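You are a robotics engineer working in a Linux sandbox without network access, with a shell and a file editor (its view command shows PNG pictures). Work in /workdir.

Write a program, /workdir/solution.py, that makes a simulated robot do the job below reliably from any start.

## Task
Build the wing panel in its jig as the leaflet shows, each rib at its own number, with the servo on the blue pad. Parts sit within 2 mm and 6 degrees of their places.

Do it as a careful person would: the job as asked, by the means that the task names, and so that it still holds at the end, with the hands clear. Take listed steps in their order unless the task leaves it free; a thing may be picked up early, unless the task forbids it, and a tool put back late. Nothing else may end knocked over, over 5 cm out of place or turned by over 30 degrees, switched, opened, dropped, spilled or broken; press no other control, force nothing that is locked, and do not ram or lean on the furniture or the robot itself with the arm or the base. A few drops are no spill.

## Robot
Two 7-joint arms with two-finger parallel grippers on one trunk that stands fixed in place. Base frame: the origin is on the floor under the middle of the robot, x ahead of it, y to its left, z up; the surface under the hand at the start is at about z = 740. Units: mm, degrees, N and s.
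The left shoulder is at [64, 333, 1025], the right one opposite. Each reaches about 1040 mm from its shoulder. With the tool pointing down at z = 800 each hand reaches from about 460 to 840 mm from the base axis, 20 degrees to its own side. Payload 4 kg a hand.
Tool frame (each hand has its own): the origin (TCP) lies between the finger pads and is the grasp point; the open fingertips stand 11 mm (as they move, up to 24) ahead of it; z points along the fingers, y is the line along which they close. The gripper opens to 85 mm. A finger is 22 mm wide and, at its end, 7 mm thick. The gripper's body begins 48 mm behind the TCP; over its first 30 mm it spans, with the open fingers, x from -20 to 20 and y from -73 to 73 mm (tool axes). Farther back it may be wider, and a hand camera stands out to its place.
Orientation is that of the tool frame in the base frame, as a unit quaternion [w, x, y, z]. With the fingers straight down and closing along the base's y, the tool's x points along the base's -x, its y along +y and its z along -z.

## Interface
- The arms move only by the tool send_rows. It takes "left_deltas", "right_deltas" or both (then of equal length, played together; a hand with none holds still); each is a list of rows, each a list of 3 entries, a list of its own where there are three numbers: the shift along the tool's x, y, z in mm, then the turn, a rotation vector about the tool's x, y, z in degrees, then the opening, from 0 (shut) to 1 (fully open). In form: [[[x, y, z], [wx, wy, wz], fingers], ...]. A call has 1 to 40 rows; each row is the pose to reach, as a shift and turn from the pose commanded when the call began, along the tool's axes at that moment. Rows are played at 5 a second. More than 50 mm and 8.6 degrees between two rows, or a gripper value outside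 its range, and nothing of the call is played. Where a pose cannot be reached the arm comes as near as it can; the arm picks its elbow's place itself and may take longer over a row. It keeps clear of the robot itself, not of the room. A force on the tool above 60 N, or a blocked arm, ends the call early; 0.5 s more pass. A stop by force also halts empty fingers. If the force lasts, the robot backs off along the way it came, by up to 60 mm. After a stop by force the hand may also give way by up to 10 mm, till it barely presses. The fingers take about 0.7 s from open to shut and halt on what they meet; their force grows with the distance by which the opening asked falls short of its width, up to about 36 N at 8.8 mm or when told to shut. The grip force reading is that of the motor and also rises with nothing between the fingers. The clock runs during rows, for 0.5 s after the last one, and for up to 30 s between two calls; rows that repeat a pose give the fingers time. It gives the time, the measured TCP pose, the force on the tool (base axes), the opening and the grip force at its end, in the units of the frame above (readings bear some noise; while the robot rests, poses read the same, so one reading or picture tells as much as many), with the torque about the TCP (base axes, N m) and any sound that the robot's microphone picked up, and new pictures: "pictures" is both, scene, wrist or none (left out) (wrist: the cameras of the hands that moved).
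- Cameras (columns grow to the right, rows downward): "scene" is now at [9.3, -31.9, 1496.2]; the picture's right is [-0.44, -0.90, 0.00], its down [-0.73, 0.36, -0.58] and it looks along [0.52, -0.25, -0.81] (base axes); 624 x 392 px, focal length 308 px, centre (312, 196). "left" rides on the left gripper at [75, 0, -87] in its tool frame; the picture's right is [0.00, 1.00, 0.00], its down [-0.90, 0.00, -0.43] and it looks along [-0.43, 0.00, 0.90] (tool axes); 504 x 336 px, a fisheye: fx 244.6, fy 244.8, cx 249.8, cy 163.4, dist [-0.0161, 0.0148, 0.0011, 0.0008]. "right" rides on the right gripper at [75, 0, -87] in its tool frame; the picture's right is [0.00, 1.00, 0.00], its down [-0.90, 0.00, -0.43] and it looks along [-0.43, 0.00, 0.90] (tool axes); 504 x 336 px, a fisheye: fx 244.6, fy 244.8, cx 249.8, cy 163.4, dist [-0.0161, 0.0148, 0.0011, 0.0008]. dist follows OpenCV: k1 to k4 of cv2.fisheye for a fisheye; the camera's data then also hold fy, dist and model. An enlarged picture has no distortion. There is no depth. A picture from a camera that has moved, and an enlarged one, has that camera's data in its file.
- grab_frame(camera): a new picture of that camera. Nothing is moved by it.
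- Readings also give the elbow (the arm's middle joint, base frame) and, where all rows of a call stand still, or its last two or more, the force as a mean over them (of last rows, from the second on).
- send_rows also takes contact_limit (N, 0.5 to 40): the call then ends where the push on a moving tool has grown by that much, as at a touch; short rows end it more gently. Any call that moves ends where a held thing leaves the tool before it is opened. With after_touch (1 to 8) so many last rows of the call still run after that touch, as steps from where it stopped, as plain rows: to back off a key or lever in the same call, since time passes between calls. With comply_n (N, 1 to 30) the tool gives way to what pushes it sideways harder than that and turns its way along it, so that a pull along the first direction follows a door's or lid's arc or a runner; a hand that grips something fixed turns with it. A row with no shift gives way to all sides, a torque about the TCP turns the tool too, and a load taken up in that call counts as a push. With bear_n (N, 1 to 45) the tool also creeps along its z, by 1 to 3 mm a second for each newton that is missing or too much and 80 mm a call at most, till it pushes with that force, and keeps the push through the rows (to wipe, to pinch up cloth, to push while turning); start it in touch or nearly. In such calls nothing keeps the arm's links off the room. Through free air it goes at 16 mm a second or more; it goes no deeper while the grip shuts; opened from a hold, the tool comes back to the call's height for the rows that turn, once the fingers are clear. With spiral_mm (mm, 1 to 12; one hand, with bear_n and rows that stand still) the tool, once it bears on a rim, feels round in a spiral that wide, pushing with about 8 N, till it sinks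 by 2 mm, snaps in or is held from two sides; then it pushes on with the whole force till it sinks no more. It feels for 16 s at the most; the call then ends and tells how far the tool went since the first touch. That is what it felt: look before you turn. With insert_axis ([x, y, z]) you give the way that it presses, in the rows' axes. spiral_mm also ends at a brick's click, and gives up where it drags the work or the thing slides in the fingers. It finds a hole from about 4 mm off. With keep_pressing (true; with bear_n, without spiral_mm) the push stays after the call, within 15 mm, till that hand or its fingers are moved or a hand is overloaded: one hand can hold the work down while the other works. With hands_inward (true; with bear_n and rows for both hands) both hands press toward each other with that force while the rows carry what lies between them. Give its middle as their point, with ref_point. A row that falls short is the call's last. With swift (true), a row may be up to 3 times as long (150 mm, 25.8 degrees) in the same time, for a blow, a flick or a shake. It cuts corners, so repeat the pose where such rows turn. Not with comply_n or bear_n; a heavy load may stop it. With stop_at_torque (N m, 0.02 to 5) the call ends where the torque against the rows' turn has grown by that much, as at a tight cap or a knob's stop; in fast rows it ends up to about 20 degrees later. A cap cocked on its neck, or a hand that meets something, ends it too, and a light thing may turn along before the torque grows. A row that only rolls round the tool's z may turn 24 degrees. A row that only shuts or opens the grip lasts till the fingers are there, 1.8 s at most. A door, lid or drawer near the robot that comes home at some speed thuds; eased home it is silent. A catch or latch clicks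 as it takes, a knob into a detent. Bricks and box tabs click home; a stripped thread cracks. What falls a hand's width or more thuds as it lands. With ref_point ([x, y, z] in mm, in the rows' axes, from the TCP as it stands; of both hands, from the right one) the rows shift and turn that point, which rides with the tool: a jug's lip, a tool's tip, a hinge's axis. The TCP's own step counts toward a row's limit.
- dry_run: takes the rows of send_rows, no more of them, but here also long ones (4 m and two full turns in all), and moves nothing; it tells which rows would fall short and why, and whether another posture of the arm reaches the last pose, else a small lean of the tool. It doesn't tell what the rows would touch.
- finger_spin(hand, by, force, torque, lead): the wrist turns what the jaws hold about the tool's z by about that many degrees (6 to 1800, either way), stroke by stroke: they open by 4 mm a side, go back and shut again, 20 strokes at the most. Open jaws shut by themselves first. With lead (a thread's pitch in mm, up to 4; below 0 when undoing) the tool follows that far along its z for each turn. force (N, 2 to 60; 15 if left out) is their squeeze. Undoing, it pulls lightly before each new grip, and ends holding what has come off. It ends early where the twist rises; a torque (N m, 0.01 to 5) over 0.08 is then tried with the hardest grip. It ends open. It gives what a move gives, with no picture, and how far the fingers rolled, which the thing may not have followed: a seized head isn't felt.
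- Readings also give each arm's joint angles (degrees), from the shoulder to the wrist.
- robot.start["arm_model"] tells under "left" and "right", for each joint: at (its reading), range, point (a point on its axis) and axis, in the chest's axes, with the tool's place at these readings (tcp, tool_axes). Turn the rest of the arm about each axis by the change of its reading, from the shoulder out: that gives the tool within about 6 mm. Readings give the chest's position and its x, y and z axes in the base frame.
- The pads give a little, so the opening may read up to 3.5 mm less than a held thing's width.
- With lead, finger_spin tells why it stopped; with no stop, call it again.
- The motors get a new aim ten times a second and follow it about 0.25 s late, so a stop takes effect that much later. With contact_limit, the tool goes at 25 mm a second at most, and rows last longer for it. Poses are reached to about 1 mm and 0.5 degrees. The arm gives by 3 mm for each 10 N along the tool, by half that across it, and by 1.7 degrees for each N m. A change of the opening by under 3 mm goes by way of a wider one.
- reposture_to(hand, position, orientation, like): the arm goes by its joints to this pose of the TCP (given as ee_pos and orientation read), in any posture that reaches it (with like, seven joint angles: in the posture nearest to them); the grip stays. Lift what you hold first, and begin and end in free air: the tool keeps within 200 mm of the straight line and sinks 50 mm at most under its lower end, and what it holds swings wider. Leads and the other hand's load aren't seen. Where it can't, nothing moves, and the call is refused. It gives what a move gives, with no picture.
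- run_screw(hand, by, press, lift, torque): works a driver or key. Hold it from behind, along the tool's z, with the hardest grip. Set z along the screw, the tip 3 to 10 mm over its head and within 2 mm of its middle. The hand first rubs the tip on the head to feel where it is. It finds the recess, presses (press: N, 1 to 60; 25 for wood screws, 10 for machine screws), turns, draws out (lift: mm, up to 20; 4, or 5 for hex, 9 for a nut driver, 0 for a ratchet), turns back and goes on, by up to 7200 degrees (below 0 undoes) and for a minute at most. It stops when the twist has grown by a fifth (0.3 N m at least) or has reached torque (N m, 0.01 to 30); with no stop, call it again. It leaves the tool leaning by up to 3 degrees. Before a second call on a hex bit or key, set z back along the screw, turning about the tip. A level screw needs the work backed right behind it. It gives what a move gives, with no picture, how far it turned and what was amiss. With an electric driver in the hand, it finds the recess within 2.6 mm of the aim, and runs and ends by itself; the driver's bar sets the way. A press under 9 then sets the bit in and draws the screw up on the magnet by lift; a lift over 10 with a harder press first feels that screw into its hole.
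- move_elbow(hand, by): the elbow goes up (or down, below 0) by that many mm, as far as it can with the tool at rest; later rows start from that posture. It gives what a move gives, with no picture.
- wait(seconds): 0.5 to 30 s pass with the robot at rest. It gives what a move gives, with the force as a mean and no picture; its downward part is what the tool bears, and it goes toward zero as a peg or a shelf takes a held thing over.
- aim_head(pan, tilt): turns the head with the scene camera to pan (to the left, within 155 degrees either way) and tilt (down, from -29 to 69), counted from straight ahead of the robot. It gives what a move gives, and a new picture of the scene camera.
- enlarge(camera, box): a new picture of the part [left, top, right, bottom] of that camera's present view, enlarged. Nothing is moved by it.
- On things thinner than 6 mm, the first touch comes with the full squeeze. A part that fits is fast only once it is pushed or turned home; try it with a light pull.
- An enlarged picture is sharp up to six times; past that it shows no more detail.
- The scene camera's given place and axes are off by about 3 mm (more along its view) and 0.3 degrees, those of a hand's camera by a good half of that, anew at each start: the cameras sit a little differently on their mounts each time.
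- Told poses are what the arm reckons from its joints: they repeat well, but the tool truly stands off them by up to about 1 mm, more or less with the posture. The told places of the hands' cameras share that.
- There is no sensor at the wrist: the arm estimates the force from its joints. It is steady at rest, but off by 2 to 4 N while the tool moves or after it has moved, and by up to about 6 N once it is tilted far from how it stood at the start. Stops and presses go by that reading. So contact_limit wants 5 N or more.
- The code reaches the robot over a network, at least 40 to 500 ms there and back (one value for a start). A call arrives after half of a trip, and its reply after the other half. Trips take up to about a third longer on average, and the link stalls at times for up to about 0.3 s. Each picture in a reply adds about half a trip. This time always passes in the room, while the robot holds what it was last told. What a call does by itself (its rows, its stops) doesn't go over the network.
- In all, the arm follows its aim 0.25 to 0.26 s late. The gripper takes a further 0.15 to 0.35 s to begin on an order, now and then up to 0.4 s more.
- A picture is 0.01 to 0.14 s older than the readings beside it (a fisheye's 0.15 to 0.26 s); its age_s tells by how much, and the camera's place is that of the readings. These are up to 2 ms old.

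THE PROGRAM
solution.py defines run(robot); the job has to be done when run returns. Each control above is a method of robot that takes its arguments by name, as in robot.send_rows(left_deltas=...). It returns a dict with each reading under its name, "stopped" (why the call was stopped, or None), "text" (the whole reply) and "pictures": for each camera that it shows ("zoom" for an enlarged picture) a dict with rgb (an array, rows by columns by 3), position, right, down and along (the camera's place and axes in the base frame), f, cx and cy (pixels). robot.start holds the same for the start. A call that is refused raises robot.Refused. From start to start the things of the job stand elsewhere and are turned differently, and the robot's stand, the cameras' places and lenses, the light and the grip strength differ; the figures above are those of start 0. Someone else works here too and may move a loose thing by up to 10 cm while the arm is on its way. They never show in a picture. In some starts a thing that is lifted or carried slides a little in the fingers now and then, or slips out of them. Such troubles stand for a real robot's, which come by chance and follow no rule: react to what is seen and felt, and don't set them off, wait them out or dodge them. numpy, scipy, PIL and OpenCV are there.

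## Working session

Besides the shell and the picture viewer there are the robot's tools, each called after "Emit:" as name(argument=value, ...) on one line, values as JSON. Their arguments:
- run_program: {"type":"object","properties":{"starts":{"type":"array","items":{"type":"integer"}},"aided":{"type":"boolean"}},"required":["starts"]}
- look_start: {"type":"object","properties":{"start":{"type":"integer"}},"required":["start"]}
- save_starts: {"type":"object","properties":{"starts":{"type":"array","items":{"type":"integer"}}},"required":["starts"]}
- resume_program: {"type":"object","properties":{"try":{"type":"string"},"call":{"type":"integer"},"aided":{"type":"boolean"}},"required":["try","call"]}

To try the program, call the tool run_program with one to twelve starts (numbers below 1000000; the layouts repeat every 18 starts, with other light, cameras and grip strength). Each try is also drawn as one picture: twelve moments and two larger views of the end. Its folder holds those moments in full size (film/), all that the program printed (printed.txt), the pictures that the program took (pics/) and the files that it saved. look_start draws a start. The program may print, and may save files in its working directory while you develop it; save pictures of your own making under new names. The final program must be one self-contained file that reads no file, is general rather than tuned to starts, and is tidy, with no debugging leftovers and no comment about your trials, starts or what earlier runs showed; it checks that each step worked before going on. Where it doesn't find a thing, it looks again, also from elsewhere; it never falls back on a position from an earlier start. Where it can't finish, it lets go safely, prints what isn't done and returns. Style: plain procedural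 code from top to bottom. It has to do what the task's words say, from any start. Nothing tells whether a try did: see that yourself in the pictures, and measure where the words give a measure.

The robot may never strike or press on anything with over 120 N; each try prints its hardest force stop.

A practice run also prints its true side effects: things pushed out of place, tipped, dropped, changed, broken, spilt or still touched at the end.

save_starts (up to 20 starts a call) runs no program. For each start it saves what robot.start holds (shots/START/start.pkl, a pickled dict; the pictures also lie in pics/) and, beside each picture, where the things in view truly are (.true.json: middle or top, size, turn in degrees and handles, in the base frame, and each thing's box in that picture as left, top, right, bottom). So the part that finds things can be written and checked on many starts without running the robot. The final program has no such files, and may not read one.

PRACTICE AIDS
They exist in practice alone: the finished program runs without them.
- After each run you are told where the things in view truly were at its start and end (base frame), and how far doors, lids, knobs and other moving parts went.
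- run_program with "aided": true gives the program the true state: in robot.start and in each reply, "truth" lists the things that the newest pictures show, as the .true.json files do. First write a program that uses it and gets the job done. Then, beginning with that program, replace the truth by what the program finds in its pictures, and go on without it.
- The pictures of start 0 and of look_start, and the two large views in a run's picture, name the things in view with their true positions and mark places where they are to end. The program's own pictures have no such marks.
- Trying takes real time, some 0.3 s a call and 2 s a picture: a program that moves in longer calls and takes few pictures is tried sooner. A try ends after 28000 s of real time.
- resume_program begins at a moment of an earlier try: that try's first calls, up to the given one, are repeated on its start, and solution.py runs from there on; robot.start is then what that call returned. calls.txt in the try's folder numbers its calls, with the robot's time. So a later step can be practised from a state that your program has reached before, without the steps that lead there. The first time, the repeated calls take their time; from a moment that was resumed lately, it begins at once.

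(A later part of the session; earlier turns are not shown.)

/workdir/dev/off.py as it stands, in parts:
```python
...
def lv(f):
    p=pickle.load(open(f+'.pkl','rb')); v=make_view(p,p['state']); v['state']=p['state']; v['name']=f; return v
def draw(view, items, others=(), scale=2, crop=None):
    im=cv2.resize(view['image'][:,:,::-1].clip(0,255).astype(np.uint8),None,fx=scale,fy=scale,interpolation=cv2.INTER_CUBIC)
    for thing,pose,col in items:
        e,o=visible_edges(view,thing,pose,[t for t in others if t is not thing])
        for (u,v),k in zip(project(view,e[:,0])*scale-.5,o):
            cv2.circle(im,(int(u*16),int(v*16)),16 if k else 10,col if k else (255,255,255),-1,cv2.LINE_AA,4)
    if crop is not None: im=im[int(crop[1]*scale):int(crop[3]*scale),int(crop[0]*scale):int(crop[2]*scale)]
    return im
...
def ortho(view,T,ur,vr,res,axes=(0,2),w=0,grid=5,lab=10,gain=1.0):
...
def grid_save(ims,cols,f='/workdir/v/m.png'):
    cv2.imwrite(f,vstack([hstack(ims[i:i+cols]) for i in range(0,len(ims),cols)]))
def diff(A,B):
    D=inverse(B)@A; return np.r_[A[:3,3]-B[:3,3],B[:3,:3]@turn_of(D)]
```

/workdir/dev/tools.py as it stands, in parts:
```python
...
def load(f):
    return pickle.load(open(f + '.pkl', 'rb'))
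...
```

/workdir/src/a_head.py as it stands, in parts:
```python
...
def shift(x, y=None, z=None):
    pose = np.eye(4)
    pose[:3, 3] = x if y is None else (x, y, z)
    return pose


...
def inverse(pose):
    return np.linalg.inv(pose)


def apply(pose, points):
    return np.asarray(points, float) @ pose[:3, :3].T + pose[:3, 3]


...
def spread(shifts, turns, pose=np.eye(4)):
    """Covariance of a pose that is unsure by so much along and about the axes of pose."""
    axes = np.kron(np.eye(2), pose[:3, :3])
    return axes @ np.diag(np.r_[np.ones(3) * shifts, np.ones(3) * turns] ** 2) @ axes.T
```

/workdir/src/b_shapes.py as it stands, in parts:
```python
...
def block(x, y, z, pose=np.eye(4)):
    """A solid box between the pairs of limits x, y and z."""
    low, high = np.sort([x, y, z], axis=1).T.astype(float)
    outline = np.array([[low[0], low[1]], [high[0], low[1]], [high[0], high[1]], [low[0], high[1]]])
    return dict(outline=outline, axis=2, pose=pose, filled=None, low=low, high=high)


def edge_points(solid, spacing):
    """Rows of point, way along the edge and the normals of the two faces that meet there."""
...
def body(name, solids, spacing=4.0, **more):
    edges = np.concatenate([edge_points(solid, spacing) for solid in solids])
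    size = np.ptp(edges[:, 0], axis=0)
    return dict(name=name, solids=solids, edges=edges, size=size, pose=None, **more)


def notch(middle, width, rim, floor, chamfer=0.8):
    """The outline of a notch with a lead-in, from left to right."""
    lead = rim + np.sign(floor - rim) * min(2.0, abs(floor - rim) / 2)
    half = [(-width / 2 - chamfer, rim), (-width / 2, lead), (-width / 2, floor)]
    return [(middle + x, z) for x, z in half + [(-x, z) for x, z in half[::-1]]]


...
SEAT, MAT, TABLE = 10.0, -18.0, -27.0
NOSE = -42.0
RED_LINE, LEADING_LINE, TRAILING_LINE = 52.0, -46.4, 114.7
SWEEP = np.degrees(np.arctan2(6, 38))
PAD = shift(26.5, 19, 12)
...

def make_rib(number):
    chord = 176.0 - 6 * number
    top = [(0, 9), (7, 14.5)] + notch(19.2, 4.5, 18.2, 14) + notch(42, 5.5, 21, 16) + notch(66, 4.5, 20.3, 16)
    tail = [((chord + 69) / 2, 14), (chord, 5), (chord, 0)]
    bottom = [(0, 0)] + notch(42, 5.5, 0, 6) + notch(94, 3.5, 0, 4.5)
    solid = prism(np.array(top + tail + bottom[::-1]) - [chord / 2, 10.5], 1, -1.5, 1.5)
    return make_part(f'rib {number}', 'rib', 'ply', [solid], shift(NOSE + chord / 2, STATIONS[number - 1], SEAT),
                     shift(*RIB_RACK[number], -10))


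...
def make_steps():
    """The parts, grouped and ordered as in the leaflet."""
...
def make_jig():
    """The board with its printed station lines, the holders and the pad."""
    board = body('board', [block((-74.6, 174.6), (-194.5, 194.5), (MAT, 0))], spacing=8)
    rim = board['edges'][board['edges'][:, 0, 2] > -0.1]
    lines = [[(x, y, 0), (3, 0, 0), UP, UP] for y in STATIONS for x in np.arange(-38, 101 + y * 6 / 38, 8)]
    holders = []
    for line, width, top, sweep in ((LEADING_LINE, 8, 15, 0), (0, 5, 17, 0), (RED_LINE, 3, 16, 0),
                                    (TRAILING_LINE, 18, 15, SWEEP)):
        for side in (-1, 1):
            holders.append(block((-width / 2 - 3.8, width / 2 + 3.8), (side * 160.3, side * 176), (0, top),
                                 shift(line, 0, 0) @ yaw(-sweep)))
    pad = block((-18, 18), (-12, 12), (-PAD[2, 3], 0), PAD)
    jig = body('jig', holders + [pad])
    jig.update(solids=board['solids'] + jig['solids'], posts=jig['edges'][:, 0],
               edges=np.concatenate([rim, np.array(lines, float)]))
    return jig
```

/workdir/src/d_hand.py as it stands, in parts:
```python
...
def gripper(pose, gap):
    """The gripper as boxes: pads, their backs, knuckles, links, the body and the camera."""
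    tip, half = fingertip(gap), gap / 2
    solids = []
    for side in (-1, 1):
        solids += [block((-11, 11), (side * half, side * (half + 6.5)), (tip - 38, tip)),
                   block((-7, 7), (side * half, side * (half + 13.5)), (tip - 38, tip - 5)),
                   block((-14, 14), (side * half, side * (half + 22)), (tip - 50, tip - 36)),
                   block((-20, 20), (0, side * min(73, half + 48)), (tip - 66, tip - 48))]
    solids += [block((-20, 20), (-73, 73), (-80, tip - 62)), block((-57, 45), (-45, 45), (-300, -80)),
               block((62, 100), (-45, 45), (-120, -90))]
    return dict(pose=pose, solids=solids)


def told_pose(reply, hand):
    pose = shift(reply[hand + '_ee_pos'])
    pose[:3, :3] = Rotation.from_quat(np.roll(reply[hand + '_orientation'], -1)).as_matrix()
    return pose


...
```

View /workdir/v/m.png

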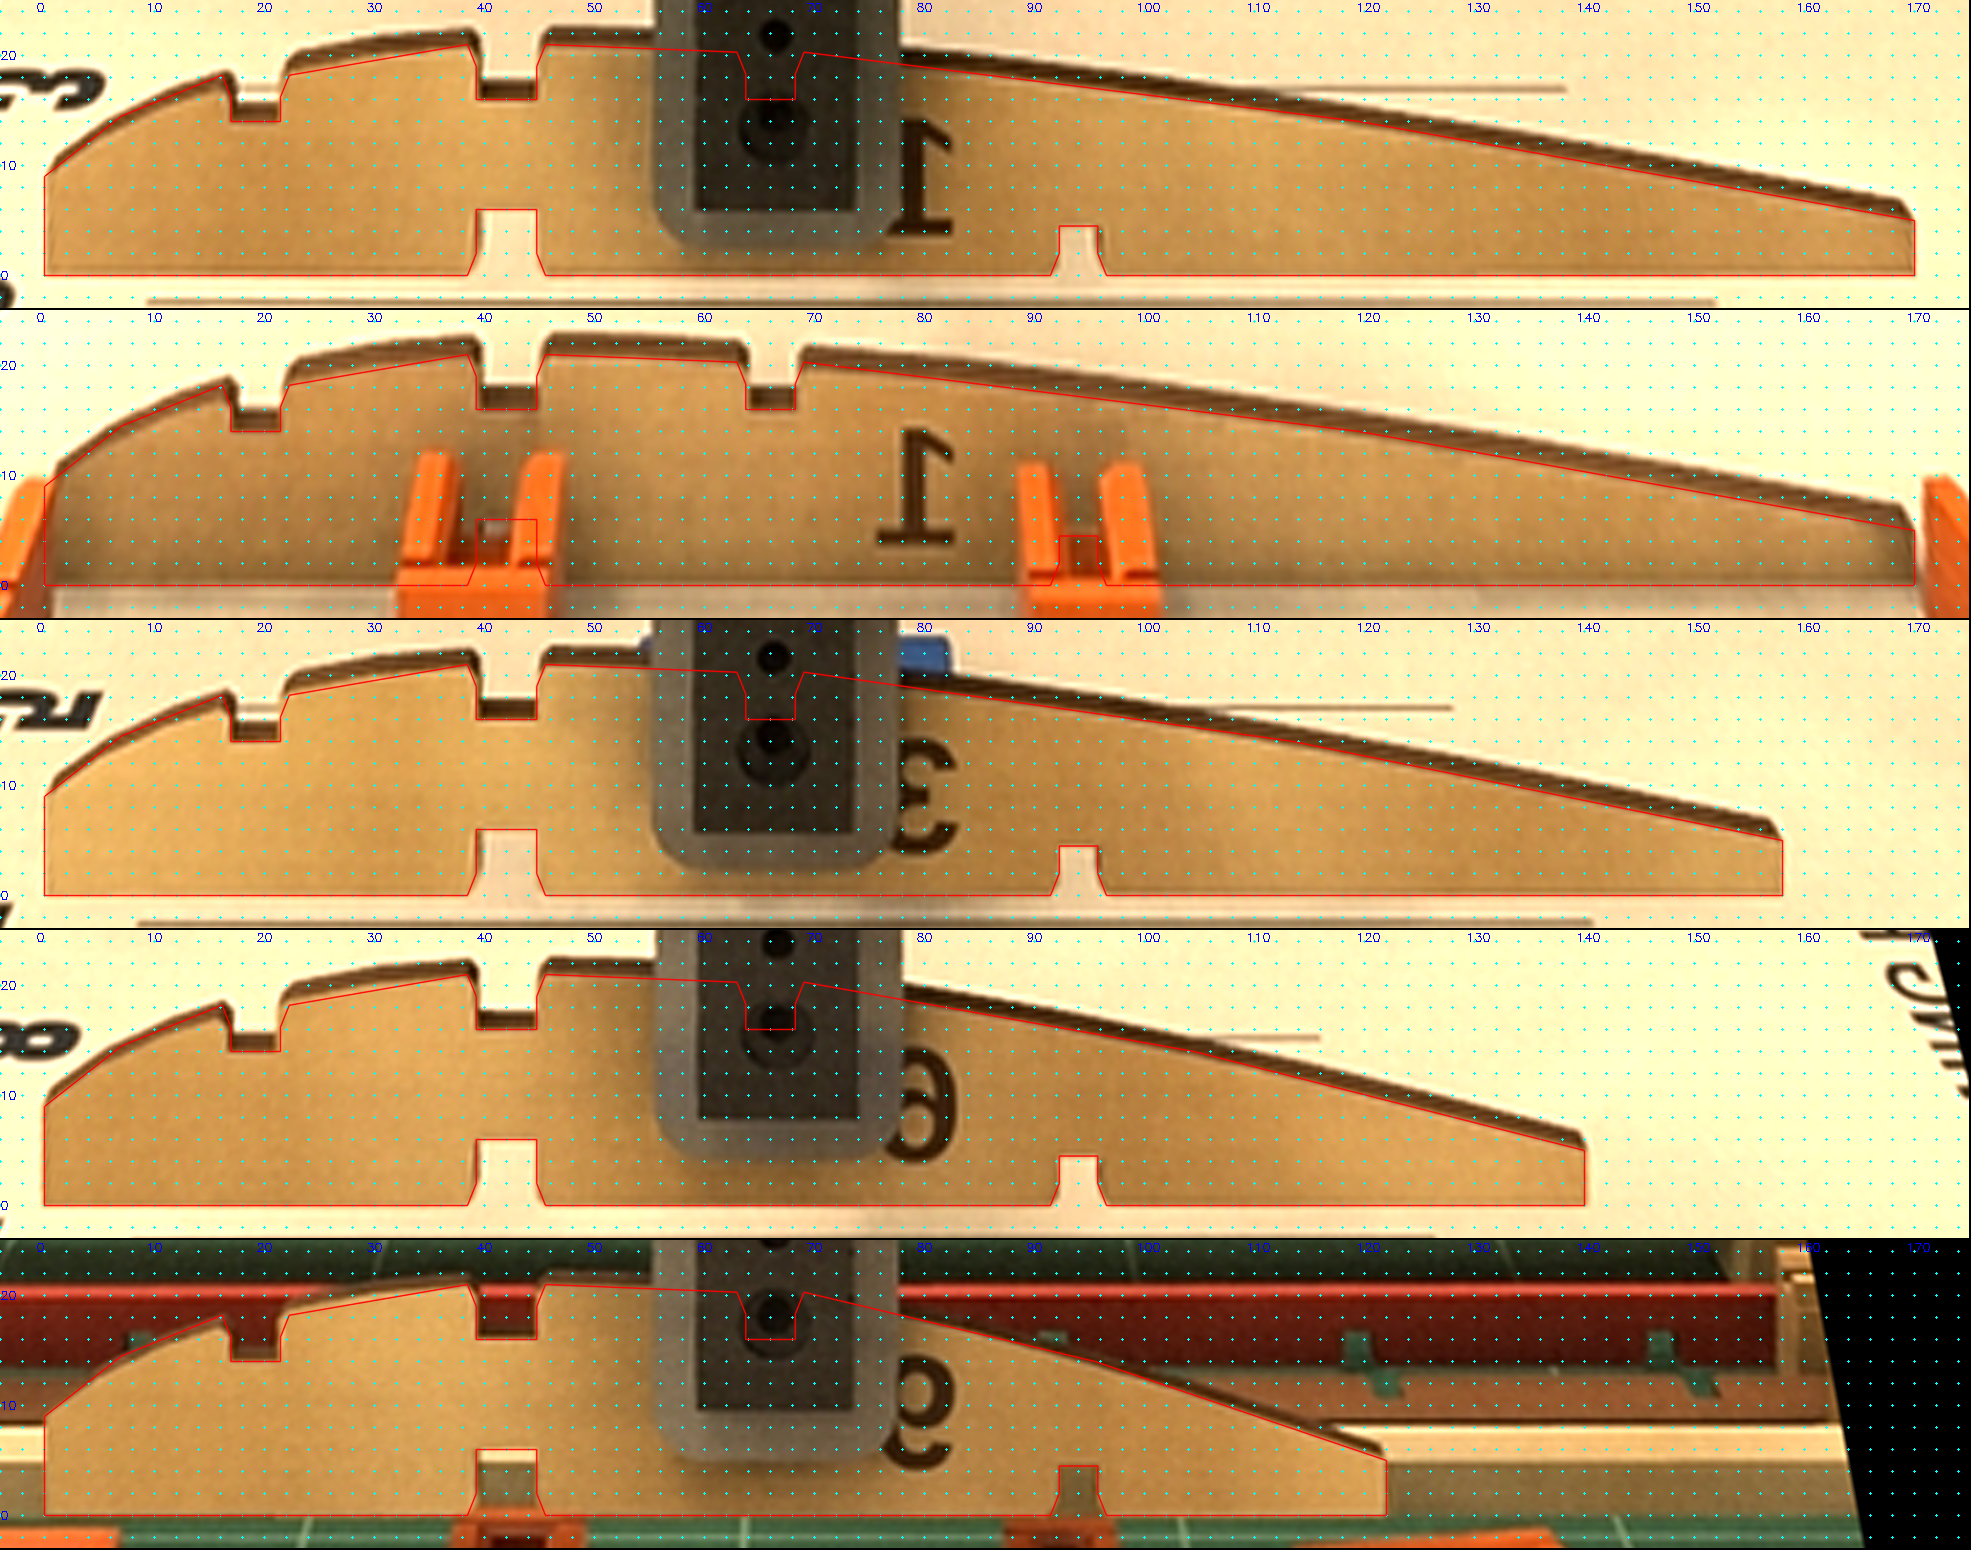

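```bash
cd /workdir; python3 - <<'E'
s=open('src/b_shapes.py').read()
a=s.index("def make_rib(number):"); b=s.index("    bottom = [(0, 0)]")
s=s[:a]+'''def make_rib(number):
    chord = 176.0 - 6 * number
    top = [(0, 9), (3, 11.6), (7, 14.2), (11.5, 16.2), (16.2, 17.8), (17, 14), (21.4, 14), (22.2, 19.1), (30, 20.5)]
    top += notch(42, 5.5, 21, 16) + [(55, 20.8)] + notch(66, 4.5, 20.2, 16)
    tail = [(62 + t * (chord - 62), 20.4 - 15.4 * t ** 1.47) for t in (0.3, 0.5, 0.75, 1)] + [(chord, 0)]
'''+s[b:]
open('src/b_shapes.py','w').write(s)
E
cat > /tmp/t3.py <<'E'
exec(open('/workdir/dev/off.py').read())
jig=make_jig(); jig['pose']=shift(520,-380,767)
steps=make_steps(); parts={p['name']:p for s in steps for p in s}
R='runs/009_start3/'
def loc(vs,others=()):
    r=fit(jig,jig['pose'],spread(2.5,.3),vs,others,vs[0]['pose'][:3,3])
    for v in vs: v['pose']=jig['pose']@inverse(r['pose'])@v['pose']
    return vs[-1]
V={i:loc([lv(R+'h%d'%i),lv(R+'h%dz'%i)]) for i in range(6)}
ims=[]
for i,X,Y,z in ((0,-46,168,15),(0,0,168,17),(0,52,168,16),(1,141,166,15),(2,-46,-168,15),(2,0,-168,17),(3,52,-168,16),(3,88,-166,15)):
    ims.append(ortho(V[i],jig['pose']@shift(0,0,z),(X-16,X+16),(Y-13,Y+13),15,(0,1),grid=2,lab=4))
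ims.append(ortho(V[4],jig['pose']@shift(0,0,12),(4,50),(2,36),11,(0,1),grid=2,lab=4))
ims.append(ortho(V[5],jig['pose']@shift(0,0,-16),(-155,-105),(85,165),7,(0,1),grid=2,lab=10))
ims.append(ortho(V[5],jig['pose']@shift(0,0,-6),(-155,-105),(85,165),7,(0,1),grid=2,lab=10))
grid_save(ims,4)
E
python3 /tmp/t3.py
```

```text
(no output)
```

View /workdir/v/m.png

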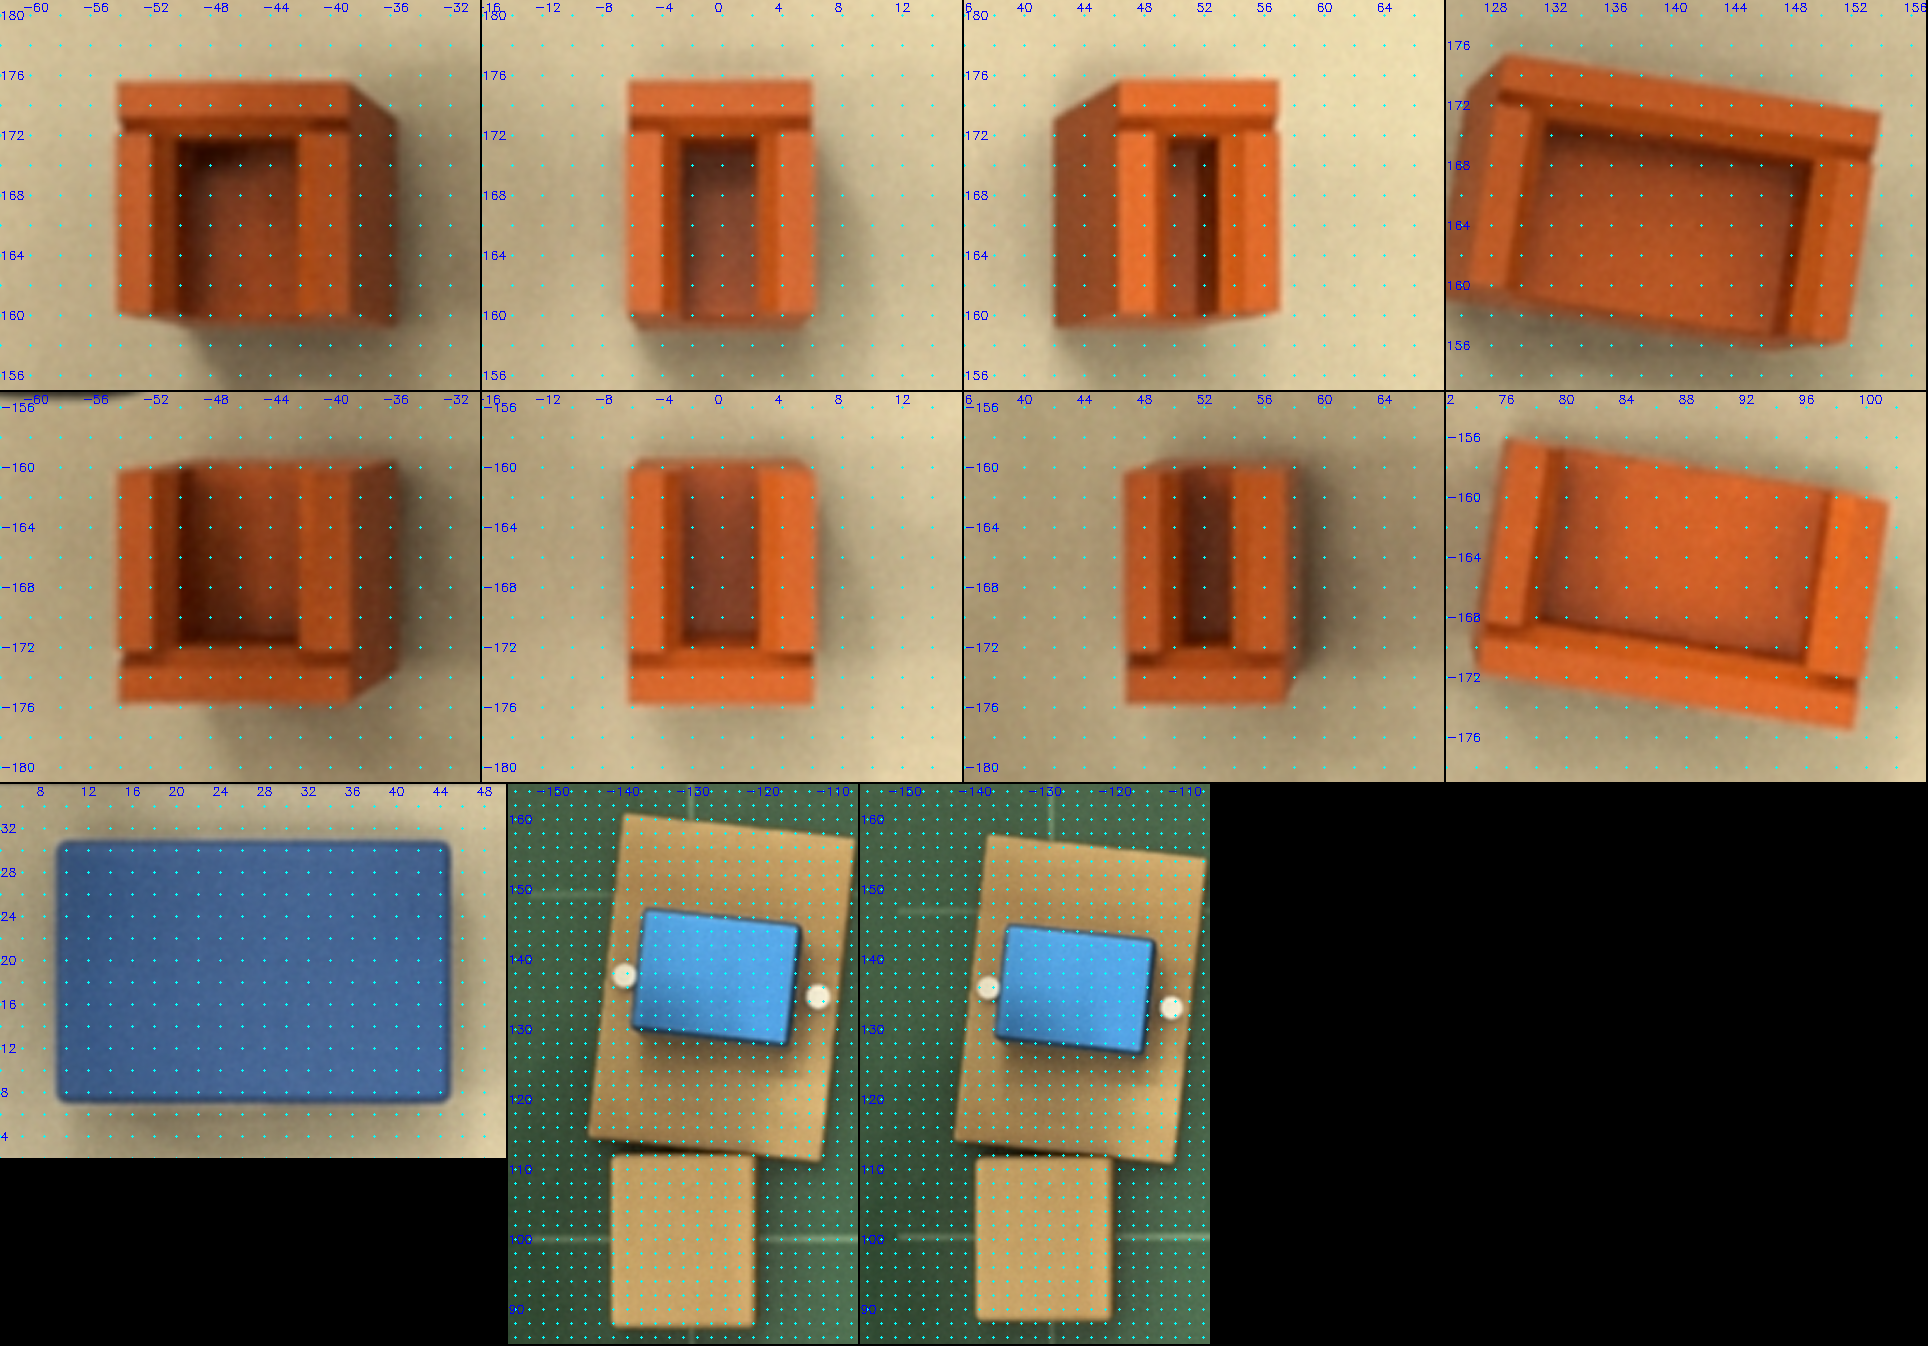

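```bash
cd /workdir; python3 - <<'E'
import pickle, numpy as np
s=pickle.load(open('shots/0/start.pkl','rb'))
print(s.keys())
for h in ('right','left'):
    m=s['arm_model'][h]
    print(h, m if not isinstance(m,dict) else {k:v for k,v in m.items()})
for n in ['dark_pre','dark_hov_r','te_hov_r','rib1_pre','rib1_hov_r','rib7_pre','rib9_hov_r','st1_pre','st1_hov_r']:
    st=pickle.load(open(f'runs/010_start3/{n}.pkl','rb'))['state']
    print(n,st['right_ee_pos'],st['right_joint angles'],st['right_elbow'],st['left_joint angles'])
print(st.keys())
E
```

```text
dict_keys(['stopped', 'text', 'time_s', 'left_ee_pos', 'left_orientation', 'left_force', 'left_ft_torque', 'left_finger_gap', 'left_grasp_force', 'left_joint angles', 'left_elbow', 'right_ee_pos', 'right_orientation', 'right_force', 'right_ft_torque', 'right_finger_gap', 'right_grasp_force', 'right_joint angles', 'right_elbow', 'chest position', 'chest axes', 'head pan, tilt', 'pictures', 'arm_model'])
right {'at': [24.18, 15.26, 55.48, 89.11, -12.62, 82.22, -147.91], 'range': [[-175.0, 175.0], [-126.0, 126.0], [-175.0, 175.0], [2.0, 145.0], [-175.0, 175.0], [-117.0, 117.0], [-175.0, 175.0]], 'point': [[60.0, -330.0, -128.4], [62.2, -334.9, 0.0], [115.3, -318.0, 203.0], [169.0, -290.0, 404.6], [347.2, -394.3, 375.2], [436.2, -449.8, 361.0], [436.5, -449.8, 193.5]], 'axis': [[0.0, 0.0, 1.0], [-0.4096, 0.9122, 0.0], [-0.24, -0.1078, -0.9648], [0.493, 0.8426, -0.2168], [-0.8399, 0.526, 0.1341], [0.5307, 0.8475, -0.0003], [-0.0009, 0.001, 1.0]], 'slides': [False, False, False, False, False, False, False], 'tcp': [436.6, -450.0, 51.5], 'tool_axes': [[-1.0, -0.0006, -0.0009], [-0.0006, 1.0, -0.001], [0.0009, -0.001, -1.0]]}
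left {'at': [51.95, 24.99, 2.91, 71.87, -1.22, 83.14, 130.81], 'range': [[-175.0, 175.0], [-126.0, 126.0], [-175.0, 175.0], [2.0, 145.0], [-175.0, 175.0], [-117.0, 117.0], [-175.0, 175.0]], 'point': [[60.0, 330.0, -128.4], [64.2, 333.3, 0.0], [124.0, 267.2, 190.7], [174.0, 193.1, 381.2], [304.5, 32.3, 356.3], [373.1, -47.3, 343.7], [373.1, -47.5, 176.2]], 'axis': [[0.0, 0.0, -1.0], [0.7875, 0.6163, 0.0], [0.2604, -0.3327, 0.9064], [0.7581, 0.6518, 0.0215], [0.6492, -0.7512, -0.119], [0.7566, 0.6539, 0.0003], [0.0005, -0.0001, -1.0]], 'slides': [False, False, False, False, False, False, False], 'tcp': [373.1, -47.5, 34.2], 'tool_axes': [[-1.0, -0.0004, -0.0005], [-0.0004, 1.0, -0.0001], [0.0005, -0.0001, -1.0]]}
dark_pre [520.6, -643.1, 847.1] [-31.0, 44.0, 6.0, 79.1, -4.9, 57.1, 38.1] [308.0, -485.0, 1327.0] [-74.5, 44.1, -55.5, 73.8, -10.8, 99.0, 111.7]
dark_hov_r [519.9, -399.6, 815.5] [-20.3, 39.1, -17.6, 100.0, 16.0, 43.5, 84.5] [305.9, -427.0, 1352.0] [-2.8, 58.0, -60.1, 118.0, -34.4, -7.4, 98.4]
te_hov_r [631.5, -398.4, 811.5] [-15.4, 50.2, -15.7, 75.8, 14.0, 55.6, 78.6] [369.1, -421.1, 1295.9] [-2.2, 57.2, -58.9, 118.0, -26.5, -6.8, 90.0]
rib1_pre [602.3, -74.7, 852.7] [27.1, 48.5, 4.6, 68.2, -4.3, 62.9, -21.8] [343.1, -191.0, 1303.0] [-53.5, 44.6, -57.2, 98.2, -16.0, 59.2, 103.1]
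rib1_hov_r [545.6, -228.5, 827.4] [13.6, 39.0, 3.5, 94.1, -3.6, 46.7, -8.1] [318.8, -273.1, 1352.0] [-25.2, 74.3, -60.2, 95.4, -20.3, 25.3, 108.4]
rib7_pre [437.3, 24.7, 851.2] [43.2, 39.4, 0.5, 87.6, -0.8, 53.1, -42.4] [259.1, -150.9, 1350.0] [-58.6, 59.5, -68.4, 100.7, -14.5, 54.2, 102.6]
rib9_hov_r [546.1, -532.1, 826.4] [-22.7, 42.2, 0.0, 87.3, 0.0, 50.1, 22.7] [319.1, -444.0, 1336.0] [-5.5, 77.4, -62.5, 85.3, -15.6, 15.4, 96.5]
st1_pre [520.7, -801.2, 845.1] [-45.6, 58.3, 0.1, 48.6, 0.2, 73.1, 45.6] [306.9, -589.0, 1246.0] [-55.8, 48.0, -62.6, 98.4, -10.7, 57.8, 98.3]
st1_hov_r [543.5, -398.7, 828.1] [-22.0, 40.6, -22.0, 95.0, 19.2, 47.9, 81.9] [310.0, -437.8, 1345.9] [-2.1, 57.1, -58.5, 118.2, -19.9, -6.8, 83.2]
dict_keys(['stopped', 'time_s', 'left_ee_pos', 'left_orientation', 'left_force', 'left_mean force', 'left_ft_torque', 'left_finger_gap', 'left_grasp_force', 'left_joint angles', 'left_elbow', 'right_ee_pos', 'right_orientation', 'right_force', 'right_mean force', 'right_ft_torque', 'right_finger_gap', 'right_grasp_force', 'right_joint angles', 'right_elbow', "right joints allow a turn about the tool's z of", 'chest position', 'chest axes', 'head pan, tilt', 'truth'])
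```

```bash
cd /workdir; python3 - <<'E'
s=open('src/b_shapes.py').read()
s=s.replace("52.0, -46.4, 114.7","52.0, -46.45, 113.85")
a=s.index("    holders = []"); 
s=s[:a]+'''    holders, corners = [], []
    for line, width, top, sweep in ((LEADING_LINE, 8, 15, 0), (0, 5, 17, 0), (RED_LINE, 3, 16, 0),
                                    (TRAILING_LINE, 18, 15, SWEEP)):
        for end in (0, 180):
            pose = shift(line, 0, 0) @ yaw(end - sweep)
            outer, inner = width / 2 + 3.7, width / 2 + 1.2
            holders += [block((-outer, outer), (160, 175.7), (0, SEAT), pose),
                        block((-outer, outer), (173.2, 175.7), (SEAT, top), pose),
                        block((inner, outer), (160, 173.2), (SEAT, top), pose),
                        block((-inner, -outer), (160, 173.2), (SEAT, top), pose)]
            edges = edge_points(block((-outer, outer), (160, 175.7), (0, top), pose), 4)
            x, y, z = apply(inverse(pose), edges[:, 0]).T
            corners.append(edges[(z > 0.1) & ((y > 160.1) | (np.abs(x) > outer - 0.1))])
    jig = body('jig', holders + [block((-18, 18), (-12, 12), (-PAD[2, 3], 0), PAD)])
    jig.update(solids=board['solids'] + jig['solids'], posts=jig['edges'][:, 0],
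               edges=np.concatenate([rim, np.array(lines, float)] + corners))
    return jig

'''
open('src/b_shapes.py','w').write(s)
s=open('src/d_hand.py').read()
s=s.replace("block((-20, 20), (0, side * min(73, half + 48)), (tip - 66, tip - 48))]","block((-18, 18), (side * half * 0.6, side * min(73, half + 46)), (-60, tip - 52))]")
s=s.replace("block((-20, 20), (-73, 73), (-80, tip - 62))","block((-20, 20), (-73, 73), (-80, -48))")
open('src/d_hand.py','w').write(s)
E
cat > /tmp/t4.py <<'E'
exec(open('/workdir/dev/off.py').read())
jig=make_jig(); jig['pose']=shift(520,-380,767)
steps=make_steps(); parts=[p for s in steps for p in s if p['name']!='servo']
names=['dark','red','le','te']+['rib%d'%n for n in range(1,10)]+['carbon','st0','st1']
R='runs/010_start3/'
def loc(v,others=()):
    pose=v['pose'].copy()
    r=fit(jig,jig['pose'],spread(2.5,.3),[v],others,v['pose'][:3,3]); v['pose']=jig['pose']@inverse(r['pose'])@v['pose']; v['share']=r['share']; v['d']=diff(v['pose'],pose); return v
placed=[]; ims=[]
for n,p in zip(names,parts):
    goal=jig['pose']@p['place']; hov=17 if p['kind']=='rib' else 12
    for st in ('hov','down','free'):
        t=time.time()
        vs=[lv(R+n+'_'+st+'_'+s) for s in 'lr']
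        tool=told_pose(vs[1]['state'],'right')
        if st=='hov': g=shift(0,0,hov)@goal
        elif st=='down': g=tool@inhand
        else: g=r['pose']
        for v in vs: loc(v,placed+[dict(p,pose=g)])
        r=fit(p,g,spread([3,1.5,3],[.5 if st!='free' else 3,1.5,.4],g),vs,placed+[jig])
        if st=='hov': inhand=inverse(tool)@r['pose']
        print('%-7s%-5s'%(n,st),diff(r['pose'],goal),'%.2f %3d'%(r['share'],r['count']),np.sqrt(np.diag(r['doubt'])),'|%.2f %.2f'%(vs[0]['share'],vs[1]['share']),vs[1]['d'],'%.1fs'%(time.time()-t))
        if (n,st) in (('dark','hov'),('le','hov'),('te','free'),('rib1','down'),('carbon','hov'),('st1','down')): ims.append(draw(vs[0],[(p,r['pose'],(0,0,255)),(jig,jig['pose'],(255,0,0))],placed+[jig],1.3))
    p['pose']=goal; placed.append(p)
grid_save(ims,3)
E
python3 /tmp/t4.py
```

```text
dark   hov   [-0.62 -0.03 12.05  0.18  0.   -0.25] 0.90 182 [0.1  0.15 0.16 0.12 0.4  0.09] |0.93 0.96 [ 0.84 -1.9  -3.52 -0.06 -0.01 -0.08] 0.1s
dark   down  [-0.49  0.01  3.85 -1.03 -0.12 -0.31] 0.91 172 [0.11 0.16 0.18 0.14 0.41 0.11] |0.92 0.96 [ 0.86 -1.76 -3.47 -0.03  0.04 -0.09] 0.1s
dark   free  [ 0.15 -0.22  3.3  -1.1   2.88 -0.2 ] 0.90 331 [0.08 0.16 0.12 0.06 0.55 0.05] |0.92 0.95 [ 1.39 -1.74 -3.54 -0.06  0.12 -0.1 ] 0.1s
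red    hov   [-1.12 -0.39 15.14  0.22 -0.13  0.25] 0.90 211 [0.1  0.14 0.12 0.09 0.45 0.1 ] |0.90 0.93 [ 0.35 -1.73 -3.7  -0.02 -0.03 -0.11] 0.1s
red    down  [-0.88  0.23  3.12  1.01 -0.24  0.34] 0.89 196 [0.11 0.15 0.14 0.11 0.46 0.11] |0.89 0.94 [ 0.41 -1.66 -3.74 -0.01  0.   -0.1 ] 0.1s
red    free  [-0.61  0.19  3.02  1.07  3.49  0.37] 0.90 347 [0.08 0.16 0.1  0.06 0.84 0.06] |0.88 0.94 [ 0.61 -1.76 -3.69 -0.04 -0.   -0.06] 0.1s
le     hov   [-0.39 -0.47 14.6  -0.05 -0.46  0.23] 0.70 137 [0.15 0.48 0.35 0.34 0.46 0.18] |0.86 0.92 [ 1.1  -1.6  -3.45 -0.02  0.09 -0.08] 0.1s
le     down  [ 0.03 -0.18 -0.16 -0.13 -0.15 -0.1 ] 0.77 132 [0.15 0.5  0.38 0.35 0.46 0.18] |0.86 0.90 [ 1.13 -1.67 -3.41 -0.03  0.1  -0.06] 0.1s
le     free  [ 0.03 -0.13 -0.2  -0.17  3.29 -0.04] 0.74 273 [0.1  0.42 0.22 0.18 1.08 0.09] |0.85 0.93 [ 1.47 -2.02 -3.29 -0.02  0.02 -0.1 ] 0.1s
te     hov   [-0.97 -0.88 15.47  0.24 -0.51  0.11] 0.74 208 [0.15 0.42 0.12 0.12 0.37 0.16] |0.80 0.92 [-0.35 -2.18 -3.31 -0.01 -0.17 -0.07] 0.1s
te     down  [-0.1  -0.75  0.09 -0.1  -0.59  0.05] 0.76 195 [0.17 0.62 0.14 0.13 0.39 0.17] |0.84 0.91 [-0.08 -1.95 -3.48 -0.08 -0.07 -0.15] 0.1s
te     free  [-0.23 -0.44  0.21 -0.11 -0.6   0.02] 0.73 301 [0.12 0.49 0.11 0.11 0.58 0.08] |0.86 0.90 [-0.51 -1.89 -3.41 -0.04 -0.15 -0.06] 0.1s
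rib1   hov   [ 1.45 -1.28 13.92 -0.09  0.12  0.21] 0.87 160 [0.12 0.14 0.11 0.39 0.13 0.17] |0.93 0.85 [-1.97 -2.16 -3.94 -0.27  0.06 -0.06] 0.1s
rib1   down  [ 1.1  -0.27  5.47 -0.18  0.19  0.39] 0.84 154 [0.13 0.14 0.12 0.38 0.14 0.17] |0.93 0.87 [-1.8  -1.63 -3.82 -0.33  0.07  0.01] 0.1s
rib1   free  [ 1.62 -0.21  5.59  0.06  0.36  0.24] 0.84 226 [0.11 0.09 0.09 0.55 0.1  0.11] |0.94 0.87 [-1.87 -1.86 -3.59 -0.3   0.06 -0.04] 0.1s
rib2   hov   [-1.35 -0.94 15.85  0.23  0.07 -0.04] 0.86 155 [0.11 0.16 0.11 0.42 0.13 0.18] |0.88 0.84 [-1.69 -2.11 -3.56 -0.22  0.07 -0.07] 0.1s
rib2   down  [-0.2  -0.81  0.89 -0.05  3.31  0.04] 0.84 141 [0.13 0.17 0.13 0.39 0.15 0.2 ] |0.88 0.86 [-1.69 -2.18 -3.61 -0.22  0.13 -0.07] 0.1s
rib2   free  [-0.26 -0.54 -0.09 -0.2  -0.1  -0.04] 0.77 208 [0.12 0.1  0.1  0.59 0.11 0.12] |0.90 0.85 [-2.1  -1.99 -3.42 -0.31 -0.03 -0.05] 0.1s
rib3   hov   [ 1.01 -1.13 16.93 -0.3  -0.16 -0.  ] 0.89 152 [0.11 0.16 0.11 0.39 0.14 0.19] |0.89 0.84 [-1.58 -1.98 -3.57 -0.21  0.04 -0.1 ] 0.1s
rib3   down  [ 1.21 -1.    5.21 -0.57  0.14  0.1 ] 0.86 147 [0.12 0.16 0.12 0.39 0.15 0.2 ] |0.90 0.85 [-1.53 -2.19 -3.51 -0.19  0.12 -0.07] 0.1s
rib3   free  [ 1.22 -0.46  5.48 -0.2   0.45 -0.08] 0.86 210 [0.11 0.1  0.09 0.55 0.11 0.12] |0.90 0.83 [-1.85 -1.74 -3.46 -0.28  0.04 -0.09] 0.1s
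rib4   hov   [-0.3  -1.05 17.2  -0.21  0.26  0.02] 0.89 147 [0.11 0.17 0.12 0.39 0.15 0.21] |0.90 0.79 [-2.19 -2.07 -3.73 -0.18  0.08 -0.06] 0.1s
rib4   down  [ 0.36 -0.76 -0.5  -0.35 -0.01 -0.01] 0.77 133 [0.13 0.19 0.14 0.4  0.17 0.22] |0.91 0.75 [-2.02 -1.53 -3.56 -0.26  0.   -0.08] 0.1s
rib4   free  [ 0.45 -0.52 -0.24 -1.05 -0.07 -0.07] 0.80 205 [0.11 0.11 0.1  0.77 0.12 0.13] |0.91 0.85 [-2.05 -1.86 -3.45 -0.22  0.03 -0.12] 0.1s
rib5   hov   [-1.19 -0.94 16.58 -0.14 -0.18  0.03] 0.86 136 [0.11 0.19 0.13 0.4  0.16 0.23] |0.89 0.74 [-1.97 -2.58 -3.56 -0.1   0.13 -0.13] 0.1s
rib5   down  [-0.62 -0.36 -0.47 -0.29 -0.28  0.18] 0.84 117 [0.13 0.21 0.16 0.4  0.19 0.25] |0.90 0.70 [-2.1  -2.13 -3.45 -0.15  0.15 -0.01] 0.1s
rib5   free  [-0.57 -0.06 -0.22 -0.75 -0.03  0.02] 0.84 185 [0.11 0.11 0.1  0.57 0.13 0.14] |0.90 0.83 [-2.03 -1.76 -3.57 -0.25  0.11 -0.1 ] 0.1s
rib6   hov   [-1.03 -0.76 16.75 -0.17 -0.09  0.07] 0.87 133 [0.11 0.2  0.12 0.41 0.16 0.24] |0.90 0.72 [-2.29 -2.02 -3.55 -0.16  0.   -0.1 ] 0.1s
rib6   down  [ 0.05 -0.56  1.59 -0.44  5.04  0.11] 0.83 118 [0.12 0.22 0.14 0.41 0.18 0.26] |0.90 0.74 [-1.89 -2.24 -3.65 -0.07  0.08 -0.17] 0.1s
rib6   free  [-0.37 -0.12 -0.35 -0.3  -0.04  0.01] 0.82 181 [0.11 0.11 0.09 0.59 0.13 0.14] |0.90 0.79 [-2.1  -1.88 -3.59 -0.24  0.07 -0.06] 0.1s
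rib7   hov   [ 0.67 -0.85 15.38 -0.06 -0.14  0.09] 0.86 130 [0.11 0.21 0.11 0.42 0.16 0.26] |0.90 0.77 [-2.14 -1.77 -3.73 -0.17  0.01 -0.11] 0.1s
rib7   down  [ 0.93 -1.02  4.93 -0.13  0.27  0.16] 0.84 122 [0.12 0.21 0.12 0.42 0.17 0.27] |0.89 0.79 [-2.2  -1.79 -3.74 -0.13  0.02 -0.19] 0.1s
rib7   free  [-0.22 -0.33 -0.28  0.08 -0.04 -0.07] 0.80 169 [0.11 0.11 0.09 0.65 0.13 0.15] |0.90 0.72 [-2.37 -1.52 -3.53 -0.28  0.03 -0.06] 0.1s
rib8   hov   [ 0.48  0.21 16.87  0.02 -0.    0.17] 0.85 121 [0.1  0.23 0.11 0.43 0.16 0.29] |0.88 0.84 [-2.12 -1.31 -3.39 -0.23 -0.   -0.07] 0.1s
rib8   down  [ 0.38  0.08  3.24 -0.16 -0.11  0.32] 0.78 101 [0.12 0.24 0.13 0.45 0.17 0.3 ] |0.89 0.83 [-2.24 -1.26 -3.8  -0.22  0.03 -0.01] 0.1s
rib8   free  [ 0.1   0.33 -0.32 -0.72 -0.16  0.28] 0.77 157 [0.11 0.14 0.09 1.01 0.13 0.16] |0.89 0.72 [-2.61 -1.09 -3.49 -0.29 -0.07 -0.03] 0.1s
rib9   hov   [ 0.24 -0.23 17.18 -0.08  0.03  0.17] 0.83 118 [0.1  0.24 0.11 0.45 0.16 0.31] |0.89 0.84 [-2.53 -1.32 -4.03 -0.2  -0.03 -0.07] 0.1s
rib9   down  [ 0.26 -0.35 -0.53 -0.14 -0.19  0.25] 0.76  79 [0.12 0.26 0.13 0.47 0.18 0.32] |0.87 0.84 [-2.17 -1.46 -3.74 -0.18 -0.   -0.08] 0.1s
rib9   free  [ 0.28 -0.1  -0.33 -0.13 -0.13  0.04] 0.81 147 [0.11 0.12 0.09 0.73 0.13 0.17] |0.84 0.77 [-2.09 -1.43 -4.09 -0.2   0.05 -0.12] 0.1s
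carbon hov   [ 0.03 -0.98 11.2  -0.27 -0.01 -0.08] 0.90 149 [0.15 0.4  0.2  0.22 0.48 0.18] |0.85 0.81 [ 0.66 -1.71 -3.58 -0.05  0.   -0.03] 0.1s
carbon down  [ 0.22 -0.5   8.02  1.87  0.15 -0.08] 0.87 150 [0.15 0.42 0.18 0.21 0.48 0.18] |0.84 0.82 [ 0.9  -1.83 -3.36 -0.05  0.01 -0.04] 0.1s
carbon free  [ 0.3  -0.38  7.08  2.68 -0.45  0.03] 0.81 280 [0.11 0.33 0.12 0.08 1.4  0.1 ] |0.86 0.80 [ 0.91 -2.02 -3.78 -0.07  0.05 -0.08] 0.1s
st0    hov   [-1.    1.15 10.75 -0.24 -0.03 -0.08] 0.89 147 [0.15 0.43 0.24 0.26 0.49 0.19] |0.84 0.82 [ 0.96 -2.03 -3.75 -0.04  0.02 -0.04] 0.1s
st0    down  [-1.73  0.76 -2.04  0.79 -0.09 -0.03] 0.90 130 [0.15 0.44 0.27 0.28 0.49 0.19] |0.78 0.89 [ 1.03 -1.93 -3.36 -0.02  0.06 -0.04] 0.1s
st0    free  [ 0.67  0.48 -0.19 -0.09 -2.65  0.01] 0.90 263 [0.1  0.32 0.16 0.12 1.37 0.08] |0.83 0.81 [ 1.52 -1.81 -3.94 -0.1   0.07 -0.09] 0.1s
st1    hov   [-1.09  0.7  10.69  0.09 -0.09  0.04] 0.88 180 [0.11 0.3  0.12 0.1  0.48 0.11] |0.85 0.83 [ 0.47 -2.14 -4.11 -0.02  0.01 -0.01] 0.1s
st1    down  [-0.73  0.29  4.36 -0.01 -0.14 -0.06] 0.86 167 [0.15 0.38 0.18 0.2  0.49 0.19] |0.85 0.82 [ 0.42 -1.89 -3.81 -0.04 -0.02 -0.04] 0.1s
st1    free  [-1.28  0.67  5.58  0.14 16.33  0.19] 0.69 302 [0.11 0.34 0.12 0.09 1.71 0.07] |0.83 0.82 [ 0.79 -2.39 -4.13 -0.04  0.01 -0.05] 0.1s
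```

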